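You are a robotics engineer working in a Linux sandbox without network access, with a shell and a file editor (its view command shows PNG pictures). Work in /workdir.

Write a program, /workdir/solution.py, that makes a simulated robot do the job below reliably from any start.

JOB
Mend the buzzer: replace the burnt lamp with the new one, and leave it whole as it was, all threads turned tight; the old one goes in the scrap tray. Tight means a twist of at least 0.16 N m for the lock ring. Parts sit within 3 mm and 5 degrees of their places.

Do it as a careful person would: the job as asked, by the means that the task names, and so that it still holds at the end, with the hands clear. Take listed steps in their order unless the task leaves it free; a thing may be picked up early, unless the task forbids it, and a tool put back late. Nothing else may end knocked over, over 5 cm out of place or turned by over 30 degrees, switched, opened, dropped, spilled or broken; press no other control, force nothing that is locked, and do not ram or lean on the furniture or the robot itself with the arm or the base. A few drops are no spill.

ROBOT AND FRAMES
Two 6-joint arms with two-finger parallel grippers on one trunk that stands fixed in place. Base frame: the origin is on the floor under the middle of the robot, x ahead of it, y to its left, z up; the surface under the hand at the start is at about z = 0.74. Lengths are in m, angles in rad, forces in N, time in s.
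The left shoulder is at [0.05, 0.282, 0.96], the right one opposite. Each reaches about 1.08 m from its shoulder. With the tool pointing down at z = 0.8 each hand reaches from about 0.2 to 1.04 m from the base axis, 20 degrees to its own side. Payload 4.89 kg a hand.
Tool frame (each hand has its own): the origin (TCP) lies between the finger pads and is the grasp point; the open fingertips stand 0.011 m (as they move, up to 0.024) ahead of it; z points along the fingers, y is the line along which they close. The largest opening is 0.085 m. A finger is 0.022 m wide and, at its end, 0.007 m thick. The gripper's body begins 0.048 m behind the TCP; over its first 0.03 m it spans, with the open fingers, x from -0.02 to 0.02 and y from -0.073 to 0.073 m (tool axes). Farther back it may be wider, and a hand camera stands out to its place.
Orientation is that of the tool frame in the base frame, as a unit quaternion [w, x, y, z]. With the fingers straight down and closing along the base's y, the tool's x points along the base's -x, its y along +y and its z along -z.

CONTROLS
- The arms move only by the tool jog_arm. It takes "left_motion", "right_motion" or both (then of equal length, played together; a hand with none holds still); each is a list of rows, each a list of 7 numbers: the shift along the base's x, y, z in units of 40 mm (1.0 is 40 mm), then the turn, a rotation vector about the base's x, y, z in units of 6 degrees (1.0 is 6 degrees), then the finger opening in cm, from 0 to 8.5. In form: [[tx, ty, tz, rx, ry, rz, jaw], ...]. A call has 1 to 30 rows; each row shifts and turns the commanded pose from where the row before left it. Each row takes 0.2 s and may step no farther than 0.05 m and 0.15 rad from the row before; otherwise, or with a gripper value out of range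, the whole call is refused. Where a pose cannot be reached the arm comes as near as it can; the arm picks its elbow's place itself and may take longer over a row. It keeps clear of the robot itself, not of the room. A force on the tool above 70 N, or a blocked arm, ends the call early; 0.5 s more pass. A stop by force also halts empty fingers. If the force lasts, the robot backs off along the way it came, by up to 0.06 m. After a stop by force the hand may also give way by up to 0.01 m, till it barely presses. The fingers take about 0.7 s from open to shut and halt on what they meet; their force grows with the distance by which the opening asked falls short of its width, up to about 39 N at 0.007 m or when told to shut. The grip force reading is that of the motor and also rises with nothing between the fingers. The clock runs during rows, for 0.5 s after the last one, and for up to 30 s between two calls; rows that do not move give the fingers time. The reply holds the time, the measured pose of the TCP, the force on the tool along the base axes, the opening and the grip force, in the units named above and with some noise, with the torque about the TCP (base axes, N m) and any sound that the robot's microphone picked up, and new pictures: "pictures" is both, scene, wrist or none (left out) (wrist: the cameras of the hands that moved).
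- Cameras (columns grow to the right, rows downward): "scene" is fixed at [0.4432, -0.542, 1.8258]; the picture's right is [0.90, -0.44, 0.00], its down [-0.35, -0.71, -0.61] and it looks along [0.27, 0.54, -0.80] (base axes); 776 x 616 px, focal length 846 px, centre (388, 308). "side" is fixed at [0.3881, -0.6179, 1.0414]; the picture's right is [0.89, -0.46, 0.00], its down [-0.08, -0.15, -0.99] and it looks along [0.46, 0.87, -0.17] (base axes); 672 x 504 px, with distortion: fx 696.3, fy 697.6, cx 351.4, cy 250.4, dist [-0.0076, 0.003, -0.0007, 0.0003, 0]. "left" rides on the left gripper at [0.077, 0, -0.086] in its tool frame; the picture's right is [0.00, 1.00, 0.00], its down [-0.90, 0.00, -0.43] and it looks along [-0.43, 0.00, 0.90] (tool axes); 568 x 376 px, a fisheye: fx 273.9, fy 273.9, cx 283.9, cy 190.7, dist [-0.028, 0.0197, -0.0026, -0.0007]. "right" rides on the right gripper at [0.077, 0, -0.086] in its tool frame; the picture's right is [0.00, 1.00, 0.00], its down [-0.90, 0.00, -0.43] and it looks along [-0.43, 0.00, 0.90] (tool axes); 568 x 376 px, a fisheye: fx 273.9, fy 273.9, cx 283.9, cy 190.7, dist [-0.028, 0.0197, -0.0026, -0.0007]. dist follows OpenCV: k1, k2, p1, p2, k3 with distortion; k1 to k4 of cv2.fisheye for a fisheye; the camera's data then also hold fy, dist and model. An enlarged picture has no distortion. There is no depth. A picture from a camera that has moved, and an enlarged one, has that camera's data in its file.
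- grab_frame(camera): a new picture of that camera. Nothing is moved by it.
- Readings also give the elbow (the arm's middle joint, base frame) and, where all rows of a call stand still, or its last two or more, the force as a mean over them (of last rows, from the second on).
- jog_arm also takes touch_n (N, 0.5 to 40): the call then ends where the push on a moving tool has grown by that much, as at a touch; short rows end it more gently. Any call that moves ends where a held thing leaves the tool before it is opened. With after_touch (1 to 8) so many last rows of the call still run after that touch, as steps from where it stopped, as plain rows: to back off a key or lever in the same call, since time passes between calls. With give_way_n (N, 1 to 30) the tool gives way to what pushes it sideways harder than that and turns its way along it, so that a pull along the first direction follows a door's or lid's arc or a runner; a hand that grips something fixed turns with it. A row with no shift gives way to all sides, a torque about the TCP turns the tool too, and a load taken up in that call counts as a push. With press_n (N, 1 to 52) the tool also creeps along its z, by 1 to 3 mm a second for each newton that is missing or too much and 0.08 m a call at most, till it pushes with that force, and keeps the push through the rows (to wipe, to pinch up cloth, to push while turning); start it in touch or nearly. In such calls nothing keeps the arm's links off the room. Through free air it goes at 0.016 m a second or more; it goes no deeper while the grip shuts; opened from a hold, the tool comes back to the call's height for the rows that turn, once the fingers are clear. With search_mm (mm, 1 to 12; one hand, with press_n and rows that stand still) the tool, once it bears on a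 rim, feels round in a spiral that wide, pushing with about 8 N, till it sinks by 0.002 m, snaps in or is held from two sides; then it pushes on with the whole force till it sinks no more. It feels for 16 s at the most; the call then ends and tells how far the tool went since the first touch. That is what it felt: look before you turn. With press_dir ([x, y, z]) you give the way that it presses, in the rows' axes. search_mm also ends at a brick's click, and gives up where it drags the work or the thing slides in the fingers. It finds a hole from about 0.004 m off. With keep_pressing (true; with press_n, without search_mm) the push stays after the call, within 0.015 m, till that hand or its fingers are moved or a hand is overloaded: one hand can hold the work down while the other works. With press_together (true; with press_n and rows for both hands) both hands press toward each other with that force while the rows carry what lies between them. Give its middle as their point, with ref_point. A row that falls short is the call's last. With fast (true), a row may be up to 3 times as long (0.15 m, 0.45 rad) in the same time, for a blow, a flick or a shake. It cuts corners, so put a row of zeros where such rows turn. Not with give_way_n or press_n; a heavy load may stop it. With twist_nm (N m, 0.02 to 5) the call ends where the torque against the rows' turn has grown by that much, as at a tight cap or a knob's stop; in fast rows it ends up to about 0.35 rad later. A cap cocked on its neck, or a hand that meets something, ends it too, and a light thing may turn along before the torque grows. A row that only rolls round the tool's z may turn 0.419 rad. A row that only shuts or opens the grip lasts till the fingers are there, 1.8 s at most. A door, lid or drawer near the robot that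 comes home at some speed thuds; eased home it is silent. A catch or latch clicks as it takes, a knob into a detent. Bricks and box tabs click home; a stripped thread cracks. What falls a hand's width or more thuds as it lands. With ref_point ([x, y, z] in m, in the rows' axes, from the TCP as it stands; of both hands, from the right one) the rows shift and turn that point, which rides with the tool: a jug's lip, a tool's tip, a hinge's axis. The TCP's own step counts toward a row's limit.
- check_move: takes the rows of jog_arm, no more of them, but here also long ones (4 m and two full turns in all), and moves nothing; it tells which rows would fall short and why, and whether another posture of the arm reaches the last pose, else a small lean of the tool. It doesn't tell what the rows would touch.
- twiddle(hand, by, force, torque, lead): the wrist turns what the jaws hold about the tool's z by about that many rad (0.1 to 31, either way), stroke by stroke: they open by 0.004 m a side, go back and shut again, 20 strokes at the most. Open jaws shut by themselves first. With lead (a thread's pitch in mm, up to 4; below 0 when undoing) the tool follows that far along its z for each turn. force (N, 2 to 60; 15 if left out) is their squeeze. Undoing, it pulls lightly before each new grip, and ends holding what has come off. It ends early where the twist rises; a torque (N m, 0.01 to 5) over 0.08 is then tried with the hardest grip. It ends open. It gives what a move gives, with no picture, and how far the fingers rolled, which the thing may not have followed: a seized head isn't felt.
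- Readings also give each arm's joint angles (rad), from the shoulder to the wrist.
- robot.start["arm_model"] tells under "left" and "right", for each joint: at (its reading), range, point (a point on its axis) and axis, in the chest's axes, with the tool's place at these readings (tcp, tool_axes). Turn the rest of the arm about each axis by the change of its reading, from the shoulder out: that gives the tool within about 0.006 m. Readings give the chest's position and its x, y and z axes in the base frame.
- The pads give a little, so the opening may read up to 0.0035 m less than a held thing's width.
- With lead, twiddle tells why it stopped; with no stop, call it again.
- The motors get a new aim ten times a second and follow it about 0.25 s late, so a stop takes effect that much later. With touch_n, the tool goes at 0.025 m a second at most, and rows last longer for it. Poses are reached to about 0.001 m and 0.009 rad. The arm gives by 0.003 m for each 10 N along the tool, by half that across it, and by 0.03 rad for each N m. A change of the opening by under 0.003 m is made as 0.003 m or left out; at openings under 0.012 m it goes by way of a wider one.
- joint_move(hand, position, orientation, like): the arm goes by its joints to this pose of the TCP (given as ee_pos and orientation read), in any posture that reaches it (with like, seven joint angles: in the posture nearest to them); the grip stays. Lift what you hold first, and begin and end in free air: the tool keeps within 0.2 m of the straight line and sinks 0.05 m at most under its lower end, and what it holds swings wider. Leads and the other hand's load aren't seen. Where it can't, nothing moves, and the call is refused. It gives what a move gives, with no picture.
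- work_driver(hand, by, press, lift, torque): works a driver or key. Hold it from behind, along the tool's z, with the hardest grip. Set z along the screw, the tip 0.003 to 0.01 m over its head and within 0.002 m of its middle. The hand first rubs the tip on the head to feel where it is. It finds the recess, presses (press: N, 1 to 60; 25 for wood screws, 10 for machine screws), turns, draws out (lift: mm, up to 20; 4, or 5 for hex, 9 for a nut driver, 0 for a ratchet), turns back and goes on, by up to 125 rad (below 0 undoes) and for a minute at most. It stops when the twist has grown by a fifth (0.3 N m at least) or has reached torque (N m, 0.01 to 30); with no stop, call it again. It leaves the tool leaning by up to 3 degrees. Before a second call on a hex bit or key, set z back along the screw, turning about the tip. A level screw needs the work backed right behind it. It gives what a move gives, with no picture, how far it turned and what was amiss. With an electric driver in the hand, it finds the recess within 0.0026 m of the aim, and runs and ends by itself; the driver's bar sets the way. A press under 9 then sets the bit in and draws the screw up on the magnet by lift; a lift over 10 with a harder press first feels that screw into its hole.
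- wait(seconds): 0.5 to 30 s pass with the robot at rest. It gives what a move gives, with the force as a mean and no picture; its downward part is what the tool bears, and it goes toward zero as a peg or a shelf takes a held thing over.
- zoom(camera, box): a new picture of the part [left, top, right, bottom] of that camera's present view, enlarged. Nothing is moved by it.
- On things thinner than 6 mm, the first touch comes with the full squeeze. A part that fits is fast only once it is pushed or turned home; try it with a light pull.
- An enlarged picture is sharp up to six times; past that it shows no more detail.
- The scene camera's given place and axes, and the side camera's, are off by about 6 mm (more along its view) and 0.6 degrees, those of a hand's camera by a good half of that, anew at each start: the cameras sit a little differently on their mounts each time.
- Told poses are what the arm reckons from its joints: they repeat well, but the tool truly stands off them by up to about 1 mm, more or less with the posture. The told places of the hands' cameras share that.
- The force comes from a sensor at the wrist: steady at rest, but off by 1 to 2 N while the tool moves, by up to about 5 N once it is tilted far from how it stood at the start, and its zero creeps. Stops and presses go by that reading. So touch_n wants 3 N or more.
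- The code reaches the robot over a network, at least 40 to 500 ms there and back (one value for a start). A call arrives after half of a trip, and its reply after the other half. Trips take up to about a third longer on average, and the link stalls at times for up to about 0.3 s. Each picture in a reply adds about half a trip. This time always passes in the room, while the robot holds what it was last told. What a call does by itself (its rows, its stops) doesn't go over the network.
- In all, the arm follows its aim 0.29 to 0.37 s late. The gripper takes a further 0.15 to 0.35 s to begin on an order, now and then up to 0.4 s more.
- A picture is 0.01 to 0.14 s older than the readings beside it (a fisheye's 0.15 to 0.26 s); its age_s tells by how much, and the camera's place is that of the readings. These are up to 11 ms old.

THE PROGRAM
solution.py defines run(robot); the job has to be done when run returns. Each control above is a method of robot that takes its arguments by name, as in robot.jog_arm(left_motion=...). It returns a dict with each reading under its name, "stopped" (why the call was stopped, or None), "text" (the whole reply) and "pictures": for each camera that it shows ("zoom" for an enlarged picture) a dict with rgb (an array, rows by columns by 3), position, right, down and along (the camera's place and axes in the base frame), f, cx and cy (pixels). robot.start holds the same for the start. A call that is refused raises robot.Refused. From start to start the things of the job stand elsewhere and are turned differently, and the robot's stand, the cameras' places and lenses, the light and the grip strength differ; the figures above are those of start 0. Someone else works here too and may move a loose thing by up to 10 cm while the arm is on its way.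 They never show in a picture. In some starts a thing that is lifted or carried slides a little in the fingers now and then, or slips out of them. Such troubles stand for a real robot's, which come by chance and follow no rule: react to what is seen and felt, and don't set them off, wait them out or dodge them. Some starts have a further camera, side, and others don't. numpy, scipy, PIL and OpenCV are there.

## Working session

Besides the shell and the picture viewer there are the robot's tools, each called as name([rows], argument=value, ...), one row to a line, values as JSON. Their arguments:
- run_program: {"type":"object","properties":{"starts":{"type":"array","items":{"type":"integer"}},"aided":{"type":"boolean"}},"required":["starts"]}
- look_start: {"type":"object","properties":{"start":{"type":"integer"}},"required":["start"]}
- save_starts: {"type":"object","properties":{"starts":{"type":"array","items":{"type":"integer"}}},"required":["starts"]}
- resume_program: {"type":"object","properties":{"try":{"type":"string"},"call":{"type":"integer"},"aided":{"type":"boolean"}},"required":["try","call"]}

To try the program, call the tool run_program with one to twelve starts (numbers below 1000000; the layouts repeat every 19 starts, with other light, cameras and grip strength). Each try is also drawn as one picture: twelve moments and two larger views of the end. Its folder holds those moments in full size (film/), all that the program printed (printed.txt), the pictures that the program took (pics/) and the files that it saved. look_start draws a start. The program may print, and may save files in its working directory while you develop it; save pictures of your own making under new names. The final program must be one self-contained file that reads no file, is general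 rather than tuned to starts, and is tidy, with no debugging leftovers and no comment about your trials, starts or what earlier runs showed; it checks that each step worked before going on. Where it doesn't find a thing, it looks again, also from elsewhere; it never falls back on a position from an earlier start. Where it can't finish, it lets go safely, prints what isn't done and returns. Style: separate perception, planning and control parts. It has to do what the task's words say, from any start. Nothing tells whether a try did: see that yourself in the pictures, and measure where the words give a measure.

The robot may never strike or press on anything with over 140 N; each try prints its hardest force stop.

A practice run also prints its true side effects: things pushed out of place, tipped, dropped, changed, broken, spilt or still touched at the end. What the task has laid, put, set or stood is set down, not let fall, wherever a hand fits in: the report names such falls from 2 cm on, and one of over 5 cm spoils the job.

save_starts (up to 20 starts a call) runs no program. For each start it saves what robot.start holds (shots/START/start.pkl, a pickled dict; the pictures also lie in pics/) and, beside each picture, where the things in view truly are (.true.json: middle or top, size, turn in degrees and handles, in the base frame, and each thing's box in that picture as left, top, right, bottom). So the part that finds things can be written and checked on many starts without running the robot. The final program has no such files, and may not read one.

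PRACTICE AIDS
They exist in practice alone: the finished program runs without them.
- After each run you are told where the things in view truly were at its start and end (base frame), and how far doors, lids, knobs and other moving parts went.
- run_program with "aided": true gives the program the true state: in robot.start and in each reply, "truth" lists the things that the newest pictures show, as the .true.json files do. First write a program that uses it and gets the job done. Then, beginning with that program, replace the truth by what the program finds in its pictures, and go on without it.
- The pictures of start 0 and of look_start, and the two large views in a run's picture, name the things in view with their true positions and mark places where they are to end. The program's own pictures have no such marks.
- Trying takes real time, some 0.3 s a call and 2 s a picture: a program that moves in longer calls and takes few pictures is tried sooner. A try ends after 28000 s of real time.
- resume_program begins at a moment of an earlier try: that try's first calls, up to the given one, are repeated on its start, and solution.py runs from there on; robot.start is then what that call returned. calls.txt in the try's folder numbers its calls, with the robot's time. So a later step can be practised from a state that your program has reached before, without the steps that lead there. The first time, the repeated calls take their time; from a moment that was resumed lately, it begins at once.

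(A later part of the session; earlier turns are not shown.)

```bash
cd /workdir && cat src/b0_view.py src/b1_table.py src/b2_base.py dev/log.py dev/build.sh; dev/build.sh dev/log.py; python3 -m py_compile solution.py && echo ok
```

```text
# =============================================================================
# Perception
# =============================================================================

PIXEL_MIDDLE = 0.5      # pixel coordinates count from the corner of the first pixel


class View:
    """A picture and the geometry of the camera that took it."""

    def __init__(self, picture, correction=ORIGIN, screens=(), gains=1.0):
        self.screens = list(screens)
        self.rgb = np.clip(picture["rgb"] * gains + 0.5, 0, 255).astype(np.uint8)
        self.glare = (picture["rgb"].max(axis=2) > 250).astype(np.uint8)
        axes = np.column_stack([picture["right"], picture["down"], picture["along"]])
        self.told = Pose(np.array(picture["position"], float), Rotation.from_matrix(axes).as_matrix())
        self.pose = self.told.then(correction)
        self.focal = np.array([picture["f"], picture.get("fy", picture["f"])])
        self.centre = np.array([picture["cx"], picture["cy"]])
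        self.size = np.array(self.rgb.shape[1::-1])
        self.fisheye = picture["dist"] if picture.get("model") == "fisheye" else None

    def _bend(self, angle):
        return angle * np.polyval([*self.fisheye[::-1], 1], angle ** 2)

    def pixels(self, points, pose=None):
        local = (pose or self.pose).local(points)
        across, depth = local[..., :2], local[..., 2:]
        if self.fisheye is None:
            return self.centre + self.focal * across / np.maximum(depth, 1e-4)
        angle = np.arctan2(np.linalg.norm(across, axis=-1, keepdims=True), depth)
        return self.centre + self.focal * unit(across) * self._bend(np.minimum(angle, 1.6))

    def rays(self, pixels):
        across = (np.asarray(pixels, float) - self.centre) / self.focal
        radius = np.linalg.norm(across, axis=-1, keepdims=True)
        if self.fisheye is None:
            angle = np.arctan(radius)
        else:
            angles = np.linspace(0, 1.6, 400)
            angle = np.interp(radius, self._bend(angles), angles)
        return np.concatenate([unit(across) * np.sin(angle), np.cos(angle)], axis=-1) @ self.pose.R.T

    def at_height(self, pixels, height):
        """The points at this height that the pixels show."""
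        rays = self.rays(pixels)
        return self.pose.p + rays * (height - self.pose.p[2]) / np.minimum(rays[..., 2:], -1e-3)

    def shows(self, points):
        """Whether each point lies in the picture with no screen in front of it."""
        pixels = self.pixels(points)
        seen = np.all((pixels > 2) & (pixels < self.size - 3), axis=-1)
        seen &= unit(self.pose.local(points))[..., 2] > np.cos(57 * DEG)
        for box in self.screens:
            seen &= ~box.blocks(self.pose.p, points)
        return seen


class Lens:
    """A hand camera: how it is told to sit on the hand, and the corrections to that and to its colours."""

    def __init__(self, picture, tool):
        self.sample = View(picture)
        self.mount = tool.inverse().then(self.sample.told)
        self.correction, self.gains = ORIGIN, np.ones(3)

    def view(self, picture, screens):
        return View(picture, self.correction, screens, self.gains)

    def window(self, tool, target, radius):
        """The square part of the picture round the target, for a zoom."""
        camera = tool.then(self.mount).then(self.correction)
        size = self.sample.size
        half = np.clip(self.sample.focal[0] * np.arctan(radius / length(target - camera.p)), 45, size[1] / 2 - 1)
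        middle = np.clip(self.sample.pixels(target, camera), half, size - half - 1)
        return [float(value) for value in (*(middle - half), *(middle + half))]


# ---- colours ----------------------------------------------------------------

def logs(rgb):
    return np.log(np.asarray(rgb, np.float32) + 6)


def is_red(rgb):
    r, g, b = np.moveaxis(logs(rgb), -1, 0)
    return (r - g > 0.45) & (g - b < 0.4 * (r - g))


def is_orange(rgb):
    r, g, b = np.moveaxis(logs(rgb), -1, 0)
    return (r - b > 0.55) & (r - g > 0.12) & (g - b > 0.4 * (r - g))


def is_brass(rgb):
    r, g, b = np.moveaxis(logs(rgb), -1, 0)
    return (g - b > 0.33) & (r - g > -0.04) & (r - g < 1.2 * (g - b))


def greyness(off):
    """How much less green a colour is than the table, from their difference in logs."""
    return off[..., 0] + off[..., 2] - 2 * off[..., 1]


def sample(image, pixels):
    """The image's values at pixels of shape (rows, columns, 2)."""
    pixels = np.clip(pixels - PIXEL_MIDDLE, -5, 5000).astype(np.float32)
    return cv2.remap(image, pixels, None, cv2.INTER_LINEAR, borderMode=cv2.BORDER_REPLICATE)


def disc(radius):
    size = 2 * int(round(radius)) + 1
    return cv2.getStructuringElement(cv2.MORPH_ELLIPSE, (size, size))


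def opened(mask, radius):
    return cv2.morphologyEx(mask.astype(np.uint8), cv2.MORPH_OPEN, disc(radius)) > 0


def grown(mask, radius):
    return cv2.dilate(mask.astype(np.uint8), disc(radius)) > 0


def patches(mask):
    labels, count = ndimage.label(mask)
    return [labels == label for label in range(1, count + 1)]


# ---- the table --------------------------------------------------------------

class Chart:
    """Several views laid over a grid on the table.

    A cell counts as a kind of surface only where the views agree on it at that
    surface's height, which rules out the pictures printed on the leaflet.
    """

    CELL = 0.0025

    def __init__(self, views, table):
        self.views, self.table = views, table
        xs, ys = np.arange(0.36, 1.12, self.CELL), np.arange(-0.62, 0.62, self.CELL)
        self.cells = np.stack(np.meshgrid(xs, ys, [0.0], indexing="ij"), axis=-1)[:, :, 0]
        self.shown = [view.shows(self.points(0)[::2, ::2]).repeat(2, 0).repeat(2, 1)[:len(xs), :len(ys)]
                      for view in views]
        self.shown = [~grown(~shown, 3) for shown in self.shown]
        self.backdrops = [self._backdrop(view, shown) for view, shown in zip(views, self.shown)]
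        self.bare = opened(self._any_shows_table(0), 2)

    def points(self, height):
        return self.cells + UP * (self.table + height)

    def colours(self, view, height):
        return sample(cv2.GaussianBlur(view.rgb, (0, 0), 0.7), view.pixels(self.points(height)))

    def _backdrop(self, view, shown):
        """How the bare table would look in each cell: a smooth fit to its commonest colour."""
        x, y = (self.cells[..., 0] - 0.7) / 0.4, self.cells[..., 1] / 0.6
        terms = np.stack([x ** i * y ** j for i in range(4) for j in range(4 - i)], axis=-1)
        usable = shown[::3, ::3]
        rows, values = terms[::3, ::3][usable], logs(self.colours(view, 0))[::3, ::3][usable]
        central = (np.abs(rows[:, 1]) < 0.7) & (np.abs(rows[:, 4] + 0.1) < 0.55)
        level_colour = np.median(values[central if central.any() else slice(None)], axis=0)
        change = np.zeros((terms.shape[-1], 3))
        for limit in (0.06, 0.05, 0.04, 0.04, 0.04):
            off = values - level_colour - rows @ change
            good = (np.ptp(off, axis=1) < limit) & (np.abs(off[:, 1]) < 6 * limit)
            change = np.linalg.solve(rows[good].T @ rows[good] + 2 * np.eye(len(change)),
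                                     rows[good].T @ (values[good] - level_colour))
        return (level_colour + terms @ change).astype(np.float32)

    def _is_table(self, view, backdrop, height):
        off = logs(self.colours(view, height)) - backdrop
        return (greyness(off) < 0.11) & (np.ptp(off, axis=-1) < 0.13) & (off[..., 1] > -0.6) & (off[..., 1] < 0.25)

    def _any_shows_table(self, height):
        """Cells through which the table is seen. Glare spoils colours, so it counts only where all views have it."""
        table = [shown & self._is_table(view, backdrop, height)
                 for view, shown, backdrop in zip(self.views, self.shown, self.backdrops)]
        sound = [shown & ~grown(sample(view.glare, view.pixels(self.points(height))), 2)
                 for view, shown in zip(self.views, self.shown)]
        return np.any(table & (sound | ~np.any(sound, axis=0)), axis=0)

    def agreed(self, test, height):
        """Cells for which test(colours, table's colours) holds in all views that show them."""
        votes = [shown & test(self.colours(view, height), backdrop)
                 for view, shown, backdrop in zip(self.views, self.shown, self.backdrops)]
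        count = np.sum(self.shown, axis=0)
        return (count > 0) & (np.sum(votes, axis=0) >= count)

    def dark(self, height):
        def test(rgb, table):
            off = logs(rgb) - table
            return (off[..., 1] < -0.3) & (greyness(off) > 0.11) & ~is_orange(rgb)
        return self.agreed(test, height)

    def rectangle(self, patch, height):
        """The smallest rectangle round a patch: its pose, x along the short side, and its size."""
        (x, y), size, turn = cv2.minAreaRect(self.cells[patch][:, :2].astype(np.float32))
        yaw = turn * DEG + (np.pi / 2 if size[0] > size[1] else 0)
        pose = Pose(np.array([x, y, self.table + height]), rotation(UP * wrap(2 * yaw) / 2))
        return pose, np.sort(size)

    def covered(self, boxes, margin):
        """Cells under any of the boxes."""
        mask = np.zeros(self.bare.shape, bool)
        for box in boxes:
            mask |= np.all(np.abs(box.pose.local(self.points(0))[..., :2]) < box.half[:2] + margin, axis=-1)
        return mask

    def find_block(self, mask, size):
        """The top of the free-standing patch that comes nearest to the size, or None."""
        best, found = 0.035, None
        for patch in patches(opened(ndimage.binary_fill_holes(mask), 4)):
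            pose, measured = self.rectangle(patch, size[2])
            around = grown(patch, 10) & ~grown(patch, 5)
            misfit = length(measured - size[:2])
            if misfit < best and self.bare[around].mean() > 0.4:
                best, found = misfit, pose
        return found

    def find_dark_block(self, size, known):
        return self.find_block(self.dark(size[2]) & ~self.covered(known, 0.004), size)

    def find_tray(self):
        rim = self.find_block(self.agreed(lambda rgb, _: is_orange(rgb), TRAY_SIZE[2]), TRAY_SIZE)
        return rim and rim.shifted(-UP * TRAY_SIZE[2])

    def find_leaflet(self):
        """A box round the leaflet: its foot is the longest straight edge that ends the bare table."""
        hidden = opened(~self.bare, 16) & np.any(self.shown, axis=0) & (self.cells[..., 0] > 0.6)
        edge = self.points(0)[hidden & np.roll(self.bare, 2, axis=0)]
        lines = []
        for yaw in np.arange(-50, 51) * DEG:
            depths = edge @ level(yaw)
            counts, bins = np.histogram(depths, np.arange(0.0, 1.4, 0.003))
            depth = bins[np.argmax(np.convolve(counts, [1, 1, 1], "same"))] + 0.0015
            lines.append((yaw, edge[np.abs(depths - depth) < 0.005]))
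        yaw, foot = max(lines, key=lambda line: len(line[1]))
        if len(foot) < 160:
            return None
        frame = Pose(foot.mean(axis=0), rotation(UP * yaw) @ rotation(Y * LEAFLET_LEAN))
        low, high = np.percentile(frame.local(foot)[:, 1], [1, 99])
        spare = max(0.02, LEAFLET_WIDTH - (high - low))
        return Box.spanning(frame, (-0.004, low - spare, 0), (0.25, high + spare, LEAFLET_LENGTH))

    def find_strays(self, known):
        """(place, area) of whatever lies on the table that no known box accounts for."""
        height = 0.008
        top = max(patches(self.bare), key=np.sum)
        outline = cv2.convexHull(np.argwhere(top)[:, ::-1].astype(np.int32))
        inside = ~grown(cv2.fillConvexPoly(np.ones(top.shape, np.uint8), outline, 0) > 0, 6)
        seen = np.zeros(top.shape, bool)
        for view, shown, backdrop in zip(self.views, self.shown, self.backdrops):
            odd = shown & inside & ~self._is_table(view, backdrop, height)
            behind = view.at_height(view.pixels(self.points(height)[odd]), self.table)
            odd[odd] = ~np.any([box.padded(0.003).blocks(view.pose.p, behind) for box in known], axis=0)
            seen |= odd
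        strays = opened(seen & ~self._any_shows_table(height), 1)
        return [(self.points(0)[strays & patch].mean(axis=0), np.sum(strays & patch) * self.CELL ** 2)
                for patch in patches(grown(strays, 4))]

    def room(self):
        """Points of the bare table, and how far each is from its edge or from anything on it."""
        distance = ndimage.distance_transform_edt(np.pad(self.bare, 1))[1:-1, 1:-1] * self.CELL
        keep = self.bare[::4, ::4]
        return self.points(0.002)[::4, ::4][keep], distance[::4, ::4][keep]


def lay_out(chart, scene):
    """Enter the leaflet, the tray, the lamp holder and the bare table; gives the base's rough pose."""
    leaflet = chart.find_leaflet()
    scene.others = [leaflet] if leaflet else []
    base = chart.find_dark_block(BASE_SIZE, scene.others) or scene.base
    scene.tray = chart.find_tray() or scene.tray
    holder = chart.find_dark_block(HOLDER_SIZE, scene.others + ([Box(base, BASE_SIZE / 2)] if base else []))
    if holder:
        scene.others.append(Box(holder.shifted(-UP * HOLDER_SIZE[2] / 2), HOLDER_SIZE / 2))
    scene.bare = chart.room()
    return base


def tray_share(view, tray):
    """How much of the tray's floor and rim shows orange where it is believed to be."""
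    floor = [(x, y, TRAY_WALL) for x in np.linspace(-0.035, 0.035, 8) for y in np.linspace(-0.05, 0.05, 11)]
    points = tray.world(floor)
    points = points[view.shows(points)]
    return float(is_orange(sample(view.rgb, view.pixels(points)[None])).mean()) if len(points) > 10 else 0.0


# ---- the base, and calibration on its screws ---------------------------------

SCREWS = np.array([(x * 0.047, y * 0.062, 0.0005) for x in (1, -1) for y in (1, -1)])
SCREW_RADIUS = 0.003
BASE_GREY = np.array([71, 70, 70])


def bright_dots(view, middle, reach):
    """Screw heads on a dark level face round the given point, as points on that face."""
    cell = 0.0005
    ticks = np.arange(-reach, reach, cell)
    face = middle + np.stack(np.meshgrid(ticks, ticks, [0.0], indexing="ij"), axis=-1)[:, :, 0]
    grey = sample(view.rgb.mean(axis=2, dtype=np.float32), view.pixels(face))
    rim = disc(0.0068 / cell)
    cv2.circle(rim, (len(rim) // 2,) * 2, int(0.0056 / cell), 0, -1)
    smooth = cv2.GaussianBlur(grey, (0, 0), 0.0012 / cell)
    contrast = logs(smooth) - logs(cv2.dilate(grey, rim))
    peaks = np.argwhere((contrast > 0.15) & (contrast == cv2.dilate(contrast, disc(10))))
    dots, half = [], int(0.0055 / cell)
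    for row, column in peaks:
        if min(row, column) < half or max(row, column) >= len(ticks) - half:
            continue
        window = np.s_[row - half:row + half + 1, column - half:column + half + 1]
        ground = np.percentile(grey[window], 25)
        weight = np.clip((grey[window] - ground) / (smooth[row, column] - ground) - 0.3, 0, 0.4) * disc(half)
        if 0.5 < (weight > 0.2).sum() * cell ** 2 / (np.pi * SCREW_RADIUS ** 2) < 2.2:
            dots.append(np.tensordot(weight, face[window]) / weight.sum())
    margin = 2 * SCREW_RADIUS * np.array([X, Y, -X, -Y])
    return np.array([dot for dot in dots if view.shows(dot + margin).all()]).reshape(-1, 3)


def find_screws(view, guess, doubt):
    """{screw's number: its pixel} for a base within doubt of the guess."""
    dots = bright_dots(view, guess.p, 0.09 + doubt)
    best, found = (0, 0.0), {}
    for (a, b), (i, j) in product(combinations(dots, 2), product(range(4), repeat=2)):
        scale = length(a - b) / max(length(SCREWS[i] - SCREWS[j]), 1e-6)
        if abs(scale - 1) > 0.1:
            continue
        axes = rotation(UP * (heading_of(a - b) - heading_of(SCREWS[i] - SCREWS[j])))
        pose = Pose((a + b) / 2 - scale * axes @ (SCREWS[i] + SCREWS[j]) / 2, axes)
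        gaps = np.linalg.norm(pose.world(scale * SCREWS)[:, None] - dots, axis=2)
        matches = {n: gaps[n].argmin() for n in range(4) if gaps[n].min() < 0.005}
        off = np.linalg.norm(pose.world(SCREWS) - guess.world(SCREWS), axis=1).max()
        near = length(pose.p - guess.p) < doubt and axes[:, 0] @ guess.R[:, 0] > -0.01
        if near and (len(matches) > 2 or off < 0.005) and (len(matches), -off) > best:
            best, found = (len(matches), -off), {n: view.pixels(dots[k]) for n, k in matches.items()}
    return found


def colour_gains(views, base):
    """The factors that give the base's top its true grey in these views."""
    points = base.world([(x, y, 0) for x in np.linspace(-0.04, 0.04, 5) for y in (-0.05, 0.05)])
    colours = [sample(view.rgb, view.pixels(points)[None])[0] for view in views]
    return BASE_GREY / np.median(np.vstack(colours), axis=0)


def fit_base(sightings, guess, correction, calibrate):
    """The base's pose from (view, screws) pairs of one camera, and that camera's correction.

    Gives (pose, correction, worst misfit in pixels). The correction and the
    base's height are only worked out anew when calibrate is set.
    """
    def unpack(values):
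        values = np.concatenate([values, np.zeros(10 - len(values))])
        base = Pose(guess.p + values[[0, 1, 3]], rotation(UP * values[2]) @ guess.R)
        return base, correction.then(Pose(values[4:7], rotation(values[7:])))

    def misfits(values):
        base, fixed = unpack(values)
        return np.concatenate([view.pixels(base.world(SCREWS[n]), view.told.then(fixed)) - pixel
                               for view, screws in sightings for n, pixel in screws.items()])

    spread = np.array([1, 1, 10, 0.03] + [0.004] * 3 + [0.5 * DEG] * 3)[:10 if calibrate else 3]
    result = optimize.least_squares(lambda values: np.concatenate([misfits(values) / 0.3, values / spread]),
                                    np.zeros(len(spread)), loss="soft_l1", f_scale=2, x_scale=0.01)
    return *unpack(result.x), float(np.abs(misfits(result.x)).max())


# ---- development logging ----
import pickle as _pk, sys as _sys, time as _time, traceback as _tb
np.set_printoptions(precision=4,suppress=True,linewidth=170)
LOG=[];TRUTH={};TRACE=[];NCALL=[0];MATCH=[];LINK=[None]
def _stack():
    f=_sys._getframe(2);names=[]
    while f:
        n=f.f_code.co_name
        if n in('run','_run'):break
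        if not n.startswith(('_','<')) and n not in('call','play'): names.append(n)
        f=f.f_back
    return '/'.join(names[::-1])
def note(s): TRACE.append(s)
_call=Link.call
def _logged(self,control,**a):
    LINK[0]=self;tag=_stack();NCALL[0]+=1
    try: r=_call(self,control,**a)
    except Setback as e: note(f'{NCALL[0]} {tag} REFUSED {e}');raise
    moved=[]
    for t in r.get('truth') or []:
        o=TRUTH.get(t['name']);TRUTH[t['name']]=t
        if 'centre' in t and (o is None or length(np.subtract(o['centre'],t['centre']))>0.0005 or abs(o.get('tilt',0)-t.get('tilt',0))>1 or (t['name']=='buzzer base' and o['yaw']!=t['yaw'])):
            moved.append(f"{t['name']}{t['centre']}y{t.get('yaw')}t{t.get('tilt')}")
    n='left' if ('left_motion' in a or a.get('hand')=='left' or a.get('camera')=='left') else 'right'
    rd=self.readings
    if control in('jog_arm','twiddle','wait'):
        w,x,y,z=rd[n+'_orientation'];R=Rotation.from_quat([x,y,z,w]).as_matrix();lean,yaw=lean_and_yaw(R,0)
        heard=[l for l in r['text'].split('\n') if l.startswith(('heard','fingers rolled'))]
        note(f"{NCALL[0]} t={r['time']} {tag} {n[0].upper()} p={rd[n+'_ee_pos']} yaw={yaw/DEG:.0f} lean={length(lean)/DEG:.0f} F={rd[n+'_force']} Tz={rd[n+'_torque'][2]} w={rd[n+'_gripper_width']} g={rd[n+'_grasp_force']}"+(f" STOP[{r['stopped'][:90]}]" if r['stopped'] else '')+(f' {heard}' if heard else '')+(' >> '+' '.join(moved) if moved else ''))
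    elif control=='check_move':
        k=n+' hand would fall short'
        if k in r: note(f"{NCALL[0]} {tag} SHORT {str(r[k])[:150]}")
    else:
        p=dict(r['pictures'][a['camera'] if control=='grab_frame' else 'zoom']);p['rgb']=cv2.imencode('.png',p['rgb'])[1]
        rd={k:v for k,v in self.readings.items() if k.startswith(('left','right','time'))}
        LOG.append(dict(n=NCALL[0],tag=tag,cam=a['camera'],kind=control,pic=p,readings=rd,truth=r.get('truth')))
        note(f"{NCALL[0]} {tag} pic#{len(LOG)-1}"+(' >> '+' '.join(moved) if moved else ''))
    return r
Link.call=_logged
_view=Lens.view
def _lview(self,picture,screens):
    v=_view(self,picture,screens);v.index=len(LOG)-1
    LOG[-1]['corr']=tuple(self.correction);LOG[-1]['gains']=self.gains;LOG[-1]['screens']=[(type(b).__name__,tuple(b.pose),b.half) for b in screens];return v
Lens.view=_lview
def _wrapmatch(name):
    f=globals()[name]
    def g(part,views,*a,**k):
        t0=_time.process_time();q,lie=f(part,views,*a,**k);T=TRUTH.get(part.name)
        err=f" err={((lie.middle-T['centre'])*1000).round(1)} truetilt={T['tilt']}" if T else ''
        b=a[0];bel=f" vs believed {((lie.middle-b.middle)*1000).round(1)} {angle_between(lie.axis,b.axis)/DEG:.1f}deg" if isinstance(b,Lie) else ''
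        note(f"    {name} {part.name} pics{[v.index for v in views]} q={q:.2f} at {lie.middle} tilt={lie.tilt/DEG:.0f} head={heading_of(lie.axis)/DEG:.0f}{bel}{err} ({_time.process_time()-t0:.1f}s)")
        MATCH.append(dict(kind=name,part=part.name,pics=[v.index for v in views],q=q,lie=tuple(lie),arg=tuple(b),truth=T,tag=_stack()));return q,lie
    globals()[name]=g
for _n in [n for n in list(globals()) if n.startswith('match_')]:_wrapmatch(_n)
_fit=fit_base
def fit_base(s,g,c,calibrate):
    r=_fit(s,g,c,calibrate);T=TRUTH.get('buzzer base')
    note(f"    fit_base {[len(x) for _,x in s]} {r[0].p} yaw={heading_of(r[0].R[:,0])/DEG:.1f} misfit={r[2]:.2f}"+(f" err={((r[0].p-T['centre'])[:2]*1000).round(1)}" if T else ''));return r
_share=tray_share
def tray_share(*a):
    r=_share(*a);note(f'    tray_share {r:.2f}');return r
_strays=Chart.find_strays
def _fs(self,k):
    r=_strays(self,k);note(f'    strays {[(*s[:2].round(3).tolist(),int(a*1e6)) for s,a in r]}');return r
Chart.find_strays=_fs
_print=print
def print(*a):
    s=' '.join(map(str,a));note('=== '+s)
    if not s.startswith('Step'): _print(f'[{NCALL[0]}]',s[:160])
_run=run
def run(robot):
    t0=_time.process_time()
    try: _run(robot)
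    except Exception: print(_tb.format_exc()[-150:]);note(_tb.format_exc())
    finally:
        _print('calls',NCALL[0],'pics',len(LOG),'cpu',round(_time.process_time()-t0),'t',LINK[0] and LINK[0].readings['time'])
        open('trace.txt','w').write('\n'.join(TRACE)+'\n')
        st={k:v for k,v in robot.start.items() if k!='pictures'};st['pictures']={k:robot.start['pictures'][k] for k in('left','right')}
        _pk.dump(dict(start=st,log=LOG,match=MATCH),open('log.pkl','wb'))
#!/bin/sh
cd /workdir; cat src/*.py "$@" > solution.py; python3 -c "import solution" && wc -l solution.py
2085 solution.py
ok
```

run_program(starts=[2,6,15,16,17,20,22,24,26,27,29,30], aided=true)

```text
start 2: the program ran to its end; ended at 728 s after 334 calls; force stops 0; side effects: none; picture: runs/027_start2/film.png
truly, at the start (base frame, m): red dome middle [0.735, 0.0, 0.811], turned -90.0 degrees; new lamp middle [0.618, 0.058, 0.747], turned 51.0 degrees; lock ring middle [0.735, 0.0, 0.79], turned -90.0 degrees; buzz scrap top [0.744, 0.198, 0.744], turned -104.0 degrees; lamp holder middle [0.715, -0.2, 0.748], turned -90.0 degrees; buzzer base middle [0.735, 0.0, 0.768], turned -90.0 degrees; scrap tray middle [0.744, 0.198, 0.754], turned -104.0 degrees
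truly, at the end (base frame, m): red dome middle [0.735, 0.0, 0.811], turned -101.0 degrees; new lamp middle [0.735, 0.0, 0.804], turned 90.0 degrees; lock ring middle [0.735, 0.0, 0.789], turned -133.0 degrees; burnt lamp middle [0.742, 0.195, 0.752], turned 88.0 degrees; buzz scrap top [0.744, 0.198, 0.744], turned -104.0 degrees; lamp holder middle [0.715, -0.2, 0.748], turned -90.0 degrees; scrap tray middle [0.744, 0.198, 0.754], turned -104.0 degrees
[334] The buzzer is mended.
calls 334 pics 48 cpu 16 t 727.6

start 6: the program ran to its end; ended at 709 s after 355 calls; force stops 0; side effects: none; picture: runs/027_start6/film.png
truly, at the start (base frame, m): red dome middle [0.785, -0.05, 0.811], turned -90.0 degrees; new lamp middle [0.885, -0.184, 0.747], turned -127.0 degrees; lock ring middle [0.785, -0.05, 0.79], turned -90.0 degrees; buzz scrap top [0.87, 0.172, 0.744], turned -120.0 degrees; lamp holder middle [0.765, -0.25, 0.748], turned -90.0 degrees; buzzer base middle [0.785, -0.05, 0.768], turned -90.0 degrees
truly, at the end (base frame, m): red dome middle [0.783, -0.052, 0.811], turned -92.0 degrees; new lamp middle [0.784, -0.051, 0.804], turned -102.0 degrees; lock ring middle [0.784, -0.051, 0.789], turned 90.0 degrees; burnt lamp middle [0.867, 0.17, 0.752], turned 150.0 degrees; buzz scrap top [0.87, 0.172, 0.744], turned -120.0 degrees; lamp holder middle [0.765, -0.25, 0.748], turned -90.0 degrees
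[355] The buzzer is mended.
calls 355 pics 50 cpu 19 t 708.5

start 15: the program ran to its end; ended at 801 s after 392 calls; force stops 0; side effects: none; picture: runs/027_start15/film.png
truly, at the start (base frame, m): red dome middle [0.735, 0.0, 0.811], turned -90.0 degrees; new lamp middle [0.6, -0.201, 0.747], turned 92.0 degrees; lock ring middle [0.735, 0.0, 0.79], turned -90.0 degrees; buzz scrap top [0.729, 0.229, 0.744], turned -113.0 degrees; scrap tray middle [0.729, 0.229, 0.754], turned -113.0 degrees; lamp holder middle [0.715, -0.2, 0.748], turned -90.0 degrees; buzzer base middle [0.735, 0.0, 0.768], turned -90.0 degrees
truly, at the end (base frame, m): red dome middle [0.735, 0.001, 0.811], turned -96.0 degrees; new lamp middle [0.735, 0.001, 0.804], turned -92.0 degrees; lock ring middle [0.735, 0.001, 0.789], turned -130.0 degrees; burnt lamp middle [0.717, 0.236, 0.752], turned -120.0 degrees; buzz scrap top [0.729, 0.229, 0.744], turned -113.0 degrees; scrap tray middle [0.729, 0.229, 0.754], turned -113.0 degrees; lamp holder middle [0.715, -0.2, 0.748], turned -90.0 degrees
[234] Setback: the red dome is not on its seat
[272] Setback: the lock ring slipped out of the fingers
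[392] The buzzer is mended.
calls 392 pics 63 cpu 20 t 801.0

start 16: the program ran to its end; ended at 809 s after 363 calls; force stops 0; side effects: none; picture: runs/027_start16/film.png
truly, at the start (base frame, m): red dome middle [0.785, 0.05, 0.811], turned -90.0 degrees; new lamp middle [0.827, -0.25, 0.747], turned 90.0 degrees; lock ring middle [0.785, 0.05, 0.79], turned -90.0 degrees; buzz scrap top [0.807, 0.249, 0.744], turned -105.0 degrees; lamp holder middle [0.765, -0.15, 0.748], turned -90.0 degrees; buzzer base middle [0.785, 0.05, 0.768], turned -90.0 degrees; scrap tray middle [0.807, 0.249, 0.754], turned -105.0 degrees
truly, at the end (base frame, m): red dome middle [0.785, 0.05, 0.811], turned -92.0 degrees; new lamp middle [0.785, 0.05, 0.804], turned -90.0 degrees; lock ring middle [0.785, 0.05, 0.789], turned -134.0 degrees; burnt lamp middle [0.805, 0.244, 0.752], turned 59.0 degrees; buzz scrap top [0.807, 0.249, 0.744], turned -105.0 degrees; scrap tray middle [0.807, 0.249, 0.754], turned -105.0 degrees; lamp holder middle [0.765, -0.15, 0.748], turned -90.0 degrees
[220] Setback: the red dome is not where it was
[363] The buzzer is mended.
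calls 363 pics 56 cpu 18 t 809.2

start 17: the program ran to its end; ended at 807 s after 341 calls; force stops 0; side effects: none; picture: runs/027_start17/film.png
truly, at the start (base frame, m): red dome middle [0.785, -0.05, 0.811], turned -90.0 degrees; new lamp middle [0.826, -0.211, 0.747], turned 147.0 degrees; lock ring middle [0.785, -0.05, 0.79], turned -90.0 degrees; buzz scrap top [0.715, 0.178, 0.744], turned -87.0 degrees; scrap tray middle [0.715, 0.178, 0.754], turned -87.0 degrees; lamp holder middle [0.765, -0.25, 0.748], turned -90.0 degrees
truly, at the end (base frame, m): red dome middle [0.784, -0.051, 0.811], turned -86.0 degrees; new lamp middle [0.785, -0.05, 0.804], turned -81.0 degrees; lock ring middle [0.785, -0.05, 0.789], turned -134.0 degrees; burnt lamp middle [0.695, 0.174, 0.752], turned 90.0 degrees; buzz scrap top [0.715, 0.178, 0.744], turned -87.0 degrees; lamp holder middle [0.765, -0.25, 0.748], turned -90.0 degrees; scrap tray middle [0.715, 0.178, 0.754], turned -87.0 degrees
[341] The buzzer is mended.
calls 341 pics 50 cpu 18 t 806.9

start 20: the program ran to its end; ended at 721 s after 348 calls; force stops 0; side effects: none; picture: runs/027_start20/film.png
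truly, at the start (base frame, m): red dome middle [0.735, -0.05, 0.811], turned -90.0 degrees; new lamp middle [0.842, -0.113, 0.747], turned -164.0 degrees; lock ring middle [0.735, -0.05, 0.79], turned -90.0 degrees; buzz scrap top [0.744, 0.149, 0.744], turned -63.0 degrees; scrap tray middle [0.744, 0.149, 0.754], turned -63.0 degrees; lamp holder middle [0.715, -0.25, 0.748], turned -90.0 degrees; buzzer base middle [0.735, -0.05, 0.768], turned -90.0 degrees
truly, at the end (base frame, m): red dome middle [0.735, -0.05, 0.811], turned -92.0 degrees; new lamp middle [0.735, -0.049, 0.804], turned -93.0 degrees; lock ring middle [0.735, -0.049, 0.789], turned 94.0 degrees; burnt lamp middle [0.733, 0.139, 0.752], turned 120.0 degrees; buzz scrap top [0.744, 0.149, 0.744], turned -63.0 degrees; lamp holder middle [0.715, -0.25, 0.748], turned -90.0 degrees; scrap tray middle [0.744, 0.149, 0.754], turned -63.0 degrees; buzzer base middle [0.735, -0.049, 0.768], turned -90.0 degrees
[348] The buzzer is mended.
calls 348 pics 50 cpu 20 t 720.9

start 22: the program ran to its end; ended at 745 s after 384 calls; force stops 0; side effects: none; picture: runs/027_start22/film.png
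truly, at the start (base frame, m): red dome middle [0.735, 0.0, 0.811], turned -90.0 degrees; new lamp middle [0.761, -0.264, 0.747], turned 1.0 degrees; lock ring middle [0.735, 0.0, 0.79], turned -90.0 degrees; buzz scrap top [0.625, 0.206, 0.744], turned -70.0 degrees; scrap tray middle [0.625, 0.206, 0.754], turned -70.0 degrees; lamp holder middle [0.715, -0.2, 0.748], turned -90.0 degrees; buzzer base middle [0.735, 0.0, 0.768], turned -90.0 degrees
truly, at the end (base frame, m): red dome middle [0.735, 0.0, 0.811], turned -90.0 degrees; new lamp middle [0.735, 0.0, 0.804], turned -78.0 degrees; lock ring middle [0.735, 0.0, 0.79], turned 126.0 degrees; burnt lamp middle [0.615, 0.194, 0.751], turned 120.0 degrees; buzz scrap top [0.625, 0.206, 0.744], turned -70.0 degrees; scrap tray middle [0.625, 0.206, 0.754], turned -70.0 degrees; lamp holder middle [0.715, -0.2, 0.748], turned -90.0 degrees
[384] The buzzer is mended.
calls 384 pics 50 cpu 19 t 745.1

start 24: the program ran to its end; ended at 736 s after 342 calls; force stops 0; side effects: none; picture: runs/027_start24/film.png
truly, at the start (base frame, m): red dome middle [0.735, -0.05, 0.811], turned -90.0 degrees; new lamp middle [0.6, -0.086, 0.747], turned 76.0 degrees; lock ring middle [0.735, -0.05, 0.79], turned -90.0 degrees; buzz scrap top [0.635, 0.165, 0.744], turned -68.0 degrees; scrap tray middle [0.635, 0.165, 0.754], turned -68.0 degrees; lamp holder middle [0.715, -0.25, 0.748], turned -90.0 degrees; buzzer base middle [0.735, -0.05, 0.768], turned -90.0 degrees; leaflet middle [0.986, 0.061, 0.873], turned -100.0 degrees
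truly, at the end (base frame, m): red dome middle [0.734, -0.05, 0.811], turned -85.0 degrees; new lamp middle [0.735, -0.05, 0.804], turned -97.0 degrees; lock ring middle [0.735, -0.05, 0.789], turned -134.0 degrees; burnt lamp middle [0.626, 0.153, 0.751], turned 122.0 degrees; buzz scrap top [0.635, 0.165, 0.744], turned -68.0 degrees; lamp holder middle [0.715, -0.25, 0.748], turned -90.0 degrees; scrap tray middle [0.635, 0.165, 0.754], turned -68.0 degrees; buzzer base middle [0.735, -0.05, 0.768], turned -90.0 degrees
[342] The buzzer is mended.
calls 342 pics 50 cpu 20 t 735.8

start 26: the program ran to its end; ended at 687 s after 338 calls; force stops 0; side effects: none; picture: runs/027_start26/film.png
truly, at the start (base frame, m): red dome middle [0.785, 0.05, 0.811], turned -90.0 degrees; new lamp middle [0.688, -0.057, 0.747], turned -11.0 degrees; lock ring middle [0.785, 0.05, 0.79], turned -90.0 degrees; buzz scrap top [0.783, 0.301, 0.744], turned -118.0 degrees; lamp holder middle [0.765, -0.15, 0.748], turned -90.0 degrees; buzzer base middle [0.785, 0.05, 0.768], turned -90.0 degrees; scrap tray middle [0.783, 0.301, 0.754], turned -118.0 degrees
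truly, at the end (base frame, m): red dome middle [0.785, 0.049, 0.811], turned -90.0 degrees; new lamp middle [0.785, 0.05, 0.804], turned -91.0 degrees; lock ring middle [0.785, 0.05, 0.79], turned -92.0 degrees; burnt lamp middle [0.783, 0.3, 0.752], turned -119.0 degrees; buzz scrap top [0.783, 0.301, 0.744], turned -118.0 degrees; scrap tray middle [0.783, 0.301, 0.754], turned -118.0 degrees; lamp holder middle [0.765, -0.15, 0.748], turned -90.0 degrees
[338] The buzzer is mended.
calls 338 pics 48 cpu 15 t 687.0

start 27: the program ran to its end; ended at 782 s after 364 calls; force stops 0; side effects: none; picture: runs/027_start27/film.png
truly, at the start (base frame, m): red dome middle [0.785, 0.05, 0.811], turned -90.0 degrees; new lamp middle [0.579, -0.147, 0.747], turned 92.0 degrees; lock ring middle [0.785, 0.05, 0.79], turned -90.0 degrees; buzz scrap top [0.82, 0.274, 0.744], turned -62.0 degrees; lamp holder middle [0.765, -0.15, 0.748], turned -90.0 degrees; scrap tray middle [0.82, 0.274, 0.754], turned -62.0 degrees; buzzer base middle [0.785, 0.05, 0.768], turned -90.0 degrees
truly, at the end (base frame, m): red dome middle [0.785, 0.05, 0.811], turned -90.0 degrees; new lamp middle [0.785, 0.05, 0.804], turned -63.0 degrees; lock ring middle [0.785, 0.05, 0.789], turned -131.0 degrees; burnt lamp middle [0.807, 0.265, 0.752], turned 120.0 degrees; buzz scrap top [0.82, 0.274, 0.744], turned -62.0 degrees; scrap tray middle [0.82, 0.274, 0.754], turned -62.0 degrees; lamp holder middle [0.765, -0.15, 0.748], turned -90.0 degrees
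[196] Setback: the new lamp is not where it was
[364] The buzzer is mended.
calls 364 pics 56 cpu 18 t 782.2

start 29: the program ran to its end; ended at 783 s after 353 calls; force stops 0; side effects: none; picture: runs/027_start29/film.png
truly, at the start (base frame, m): red dome middle [0.735, 0.05, 0.811], turned -90.0 degrees; new lamp middle [0.643, -0.11, 0.747], turned -101.0 degrees; lock ring middle [0.735, 0.05, 0.79], turned -90.0 degrees; buzz scrap top [0.649, 0.229, 0.744], turned -118.0 degrees; scrap tray middle [0.649, 0.229, 0.754], turned -118.0 degrees; lamp holder middle [0.602, -0.048, 0.748], turned -81.0 degrees
truly, at the end (base frame, m): red dome middle [0.736, 0.049, 0.811], turned -87.0 degrees; new lamp middle [0.735, 0.05, 0.804], turned -103.0 degrees; lock ring middle [0.735, 0.05, 0.789], turned 92.0 degrees; burnt lamp middle [0.638, 0.233, 0.752], turned -120.0 degrees; buzz scrap top [0.649, 0.229, 0.744], turned -118.0 degrees; scrap tray middle [0.649, 0.229, 0.754], turned -118.0 degrees; lamp holder middle [0.602, -0.048, 0.748], turned -81.0 degrees; buzzer base middle [0.735, 0.05, 0.768], turned -90.0 degrees
[353] The buzzer is mended.
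calls 353 pics 50 cpu 19 t 783.0

start 30: the program ran to its end; ended at 810 s after 363 calls; force stops 0; side effects: none; picture: runs/027_start30/film.png
truly, at the start (base frame, m): red dome middle [0.785, 0.05, 0.811], turned -90.0 degrees; new lamp middle [0.809, -0.262, 0.747], turned -91.0 degrees; lock ring middle [0.785, 0.05, 0.79], turned -90.0 degrees; buzz scrap top [0.786, 0.264, 0.744], turned -100.0 degrees; lamp holder middle [0.765, -0.15, 0.748], turned -90.0 degrees; buzzer base middle [0.785, 0.05, 0.768], turned -90.0 degrees; scrap tray middle [0.786, 0.264, 0.754], turned -100.0 degrees; leaflet middle [0.978, 0.07, 0.873], turned -89.0 degrees
truly, at the end (base frame, m): red dome middle [0.785, 0.05, 0.811], turned -90.0 degrees; new lamp middle [0.785, 0.05, 0.804], turned -88.0 degrees; lock ring middle [0.785, 0.05, 0.79], turned -90.0 degrees; burnt lamp middle [0.785, 0.264, 0.752], turned -90.0 degrees; buzz scrap top [0.786, 0.264, 0.744], turned -100.0 degrees; scrap tray middle [0.786, 0.264, 0.754], turned -100.0 degrees; lamp holder middle [0.765, -0.15, 0.748], turned -90.0 degrees
[241] Setback: the lock ring is not where it was
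[363] The buzzer is mended.
calls 363 pics 56 cpu 18 t 810.2
```

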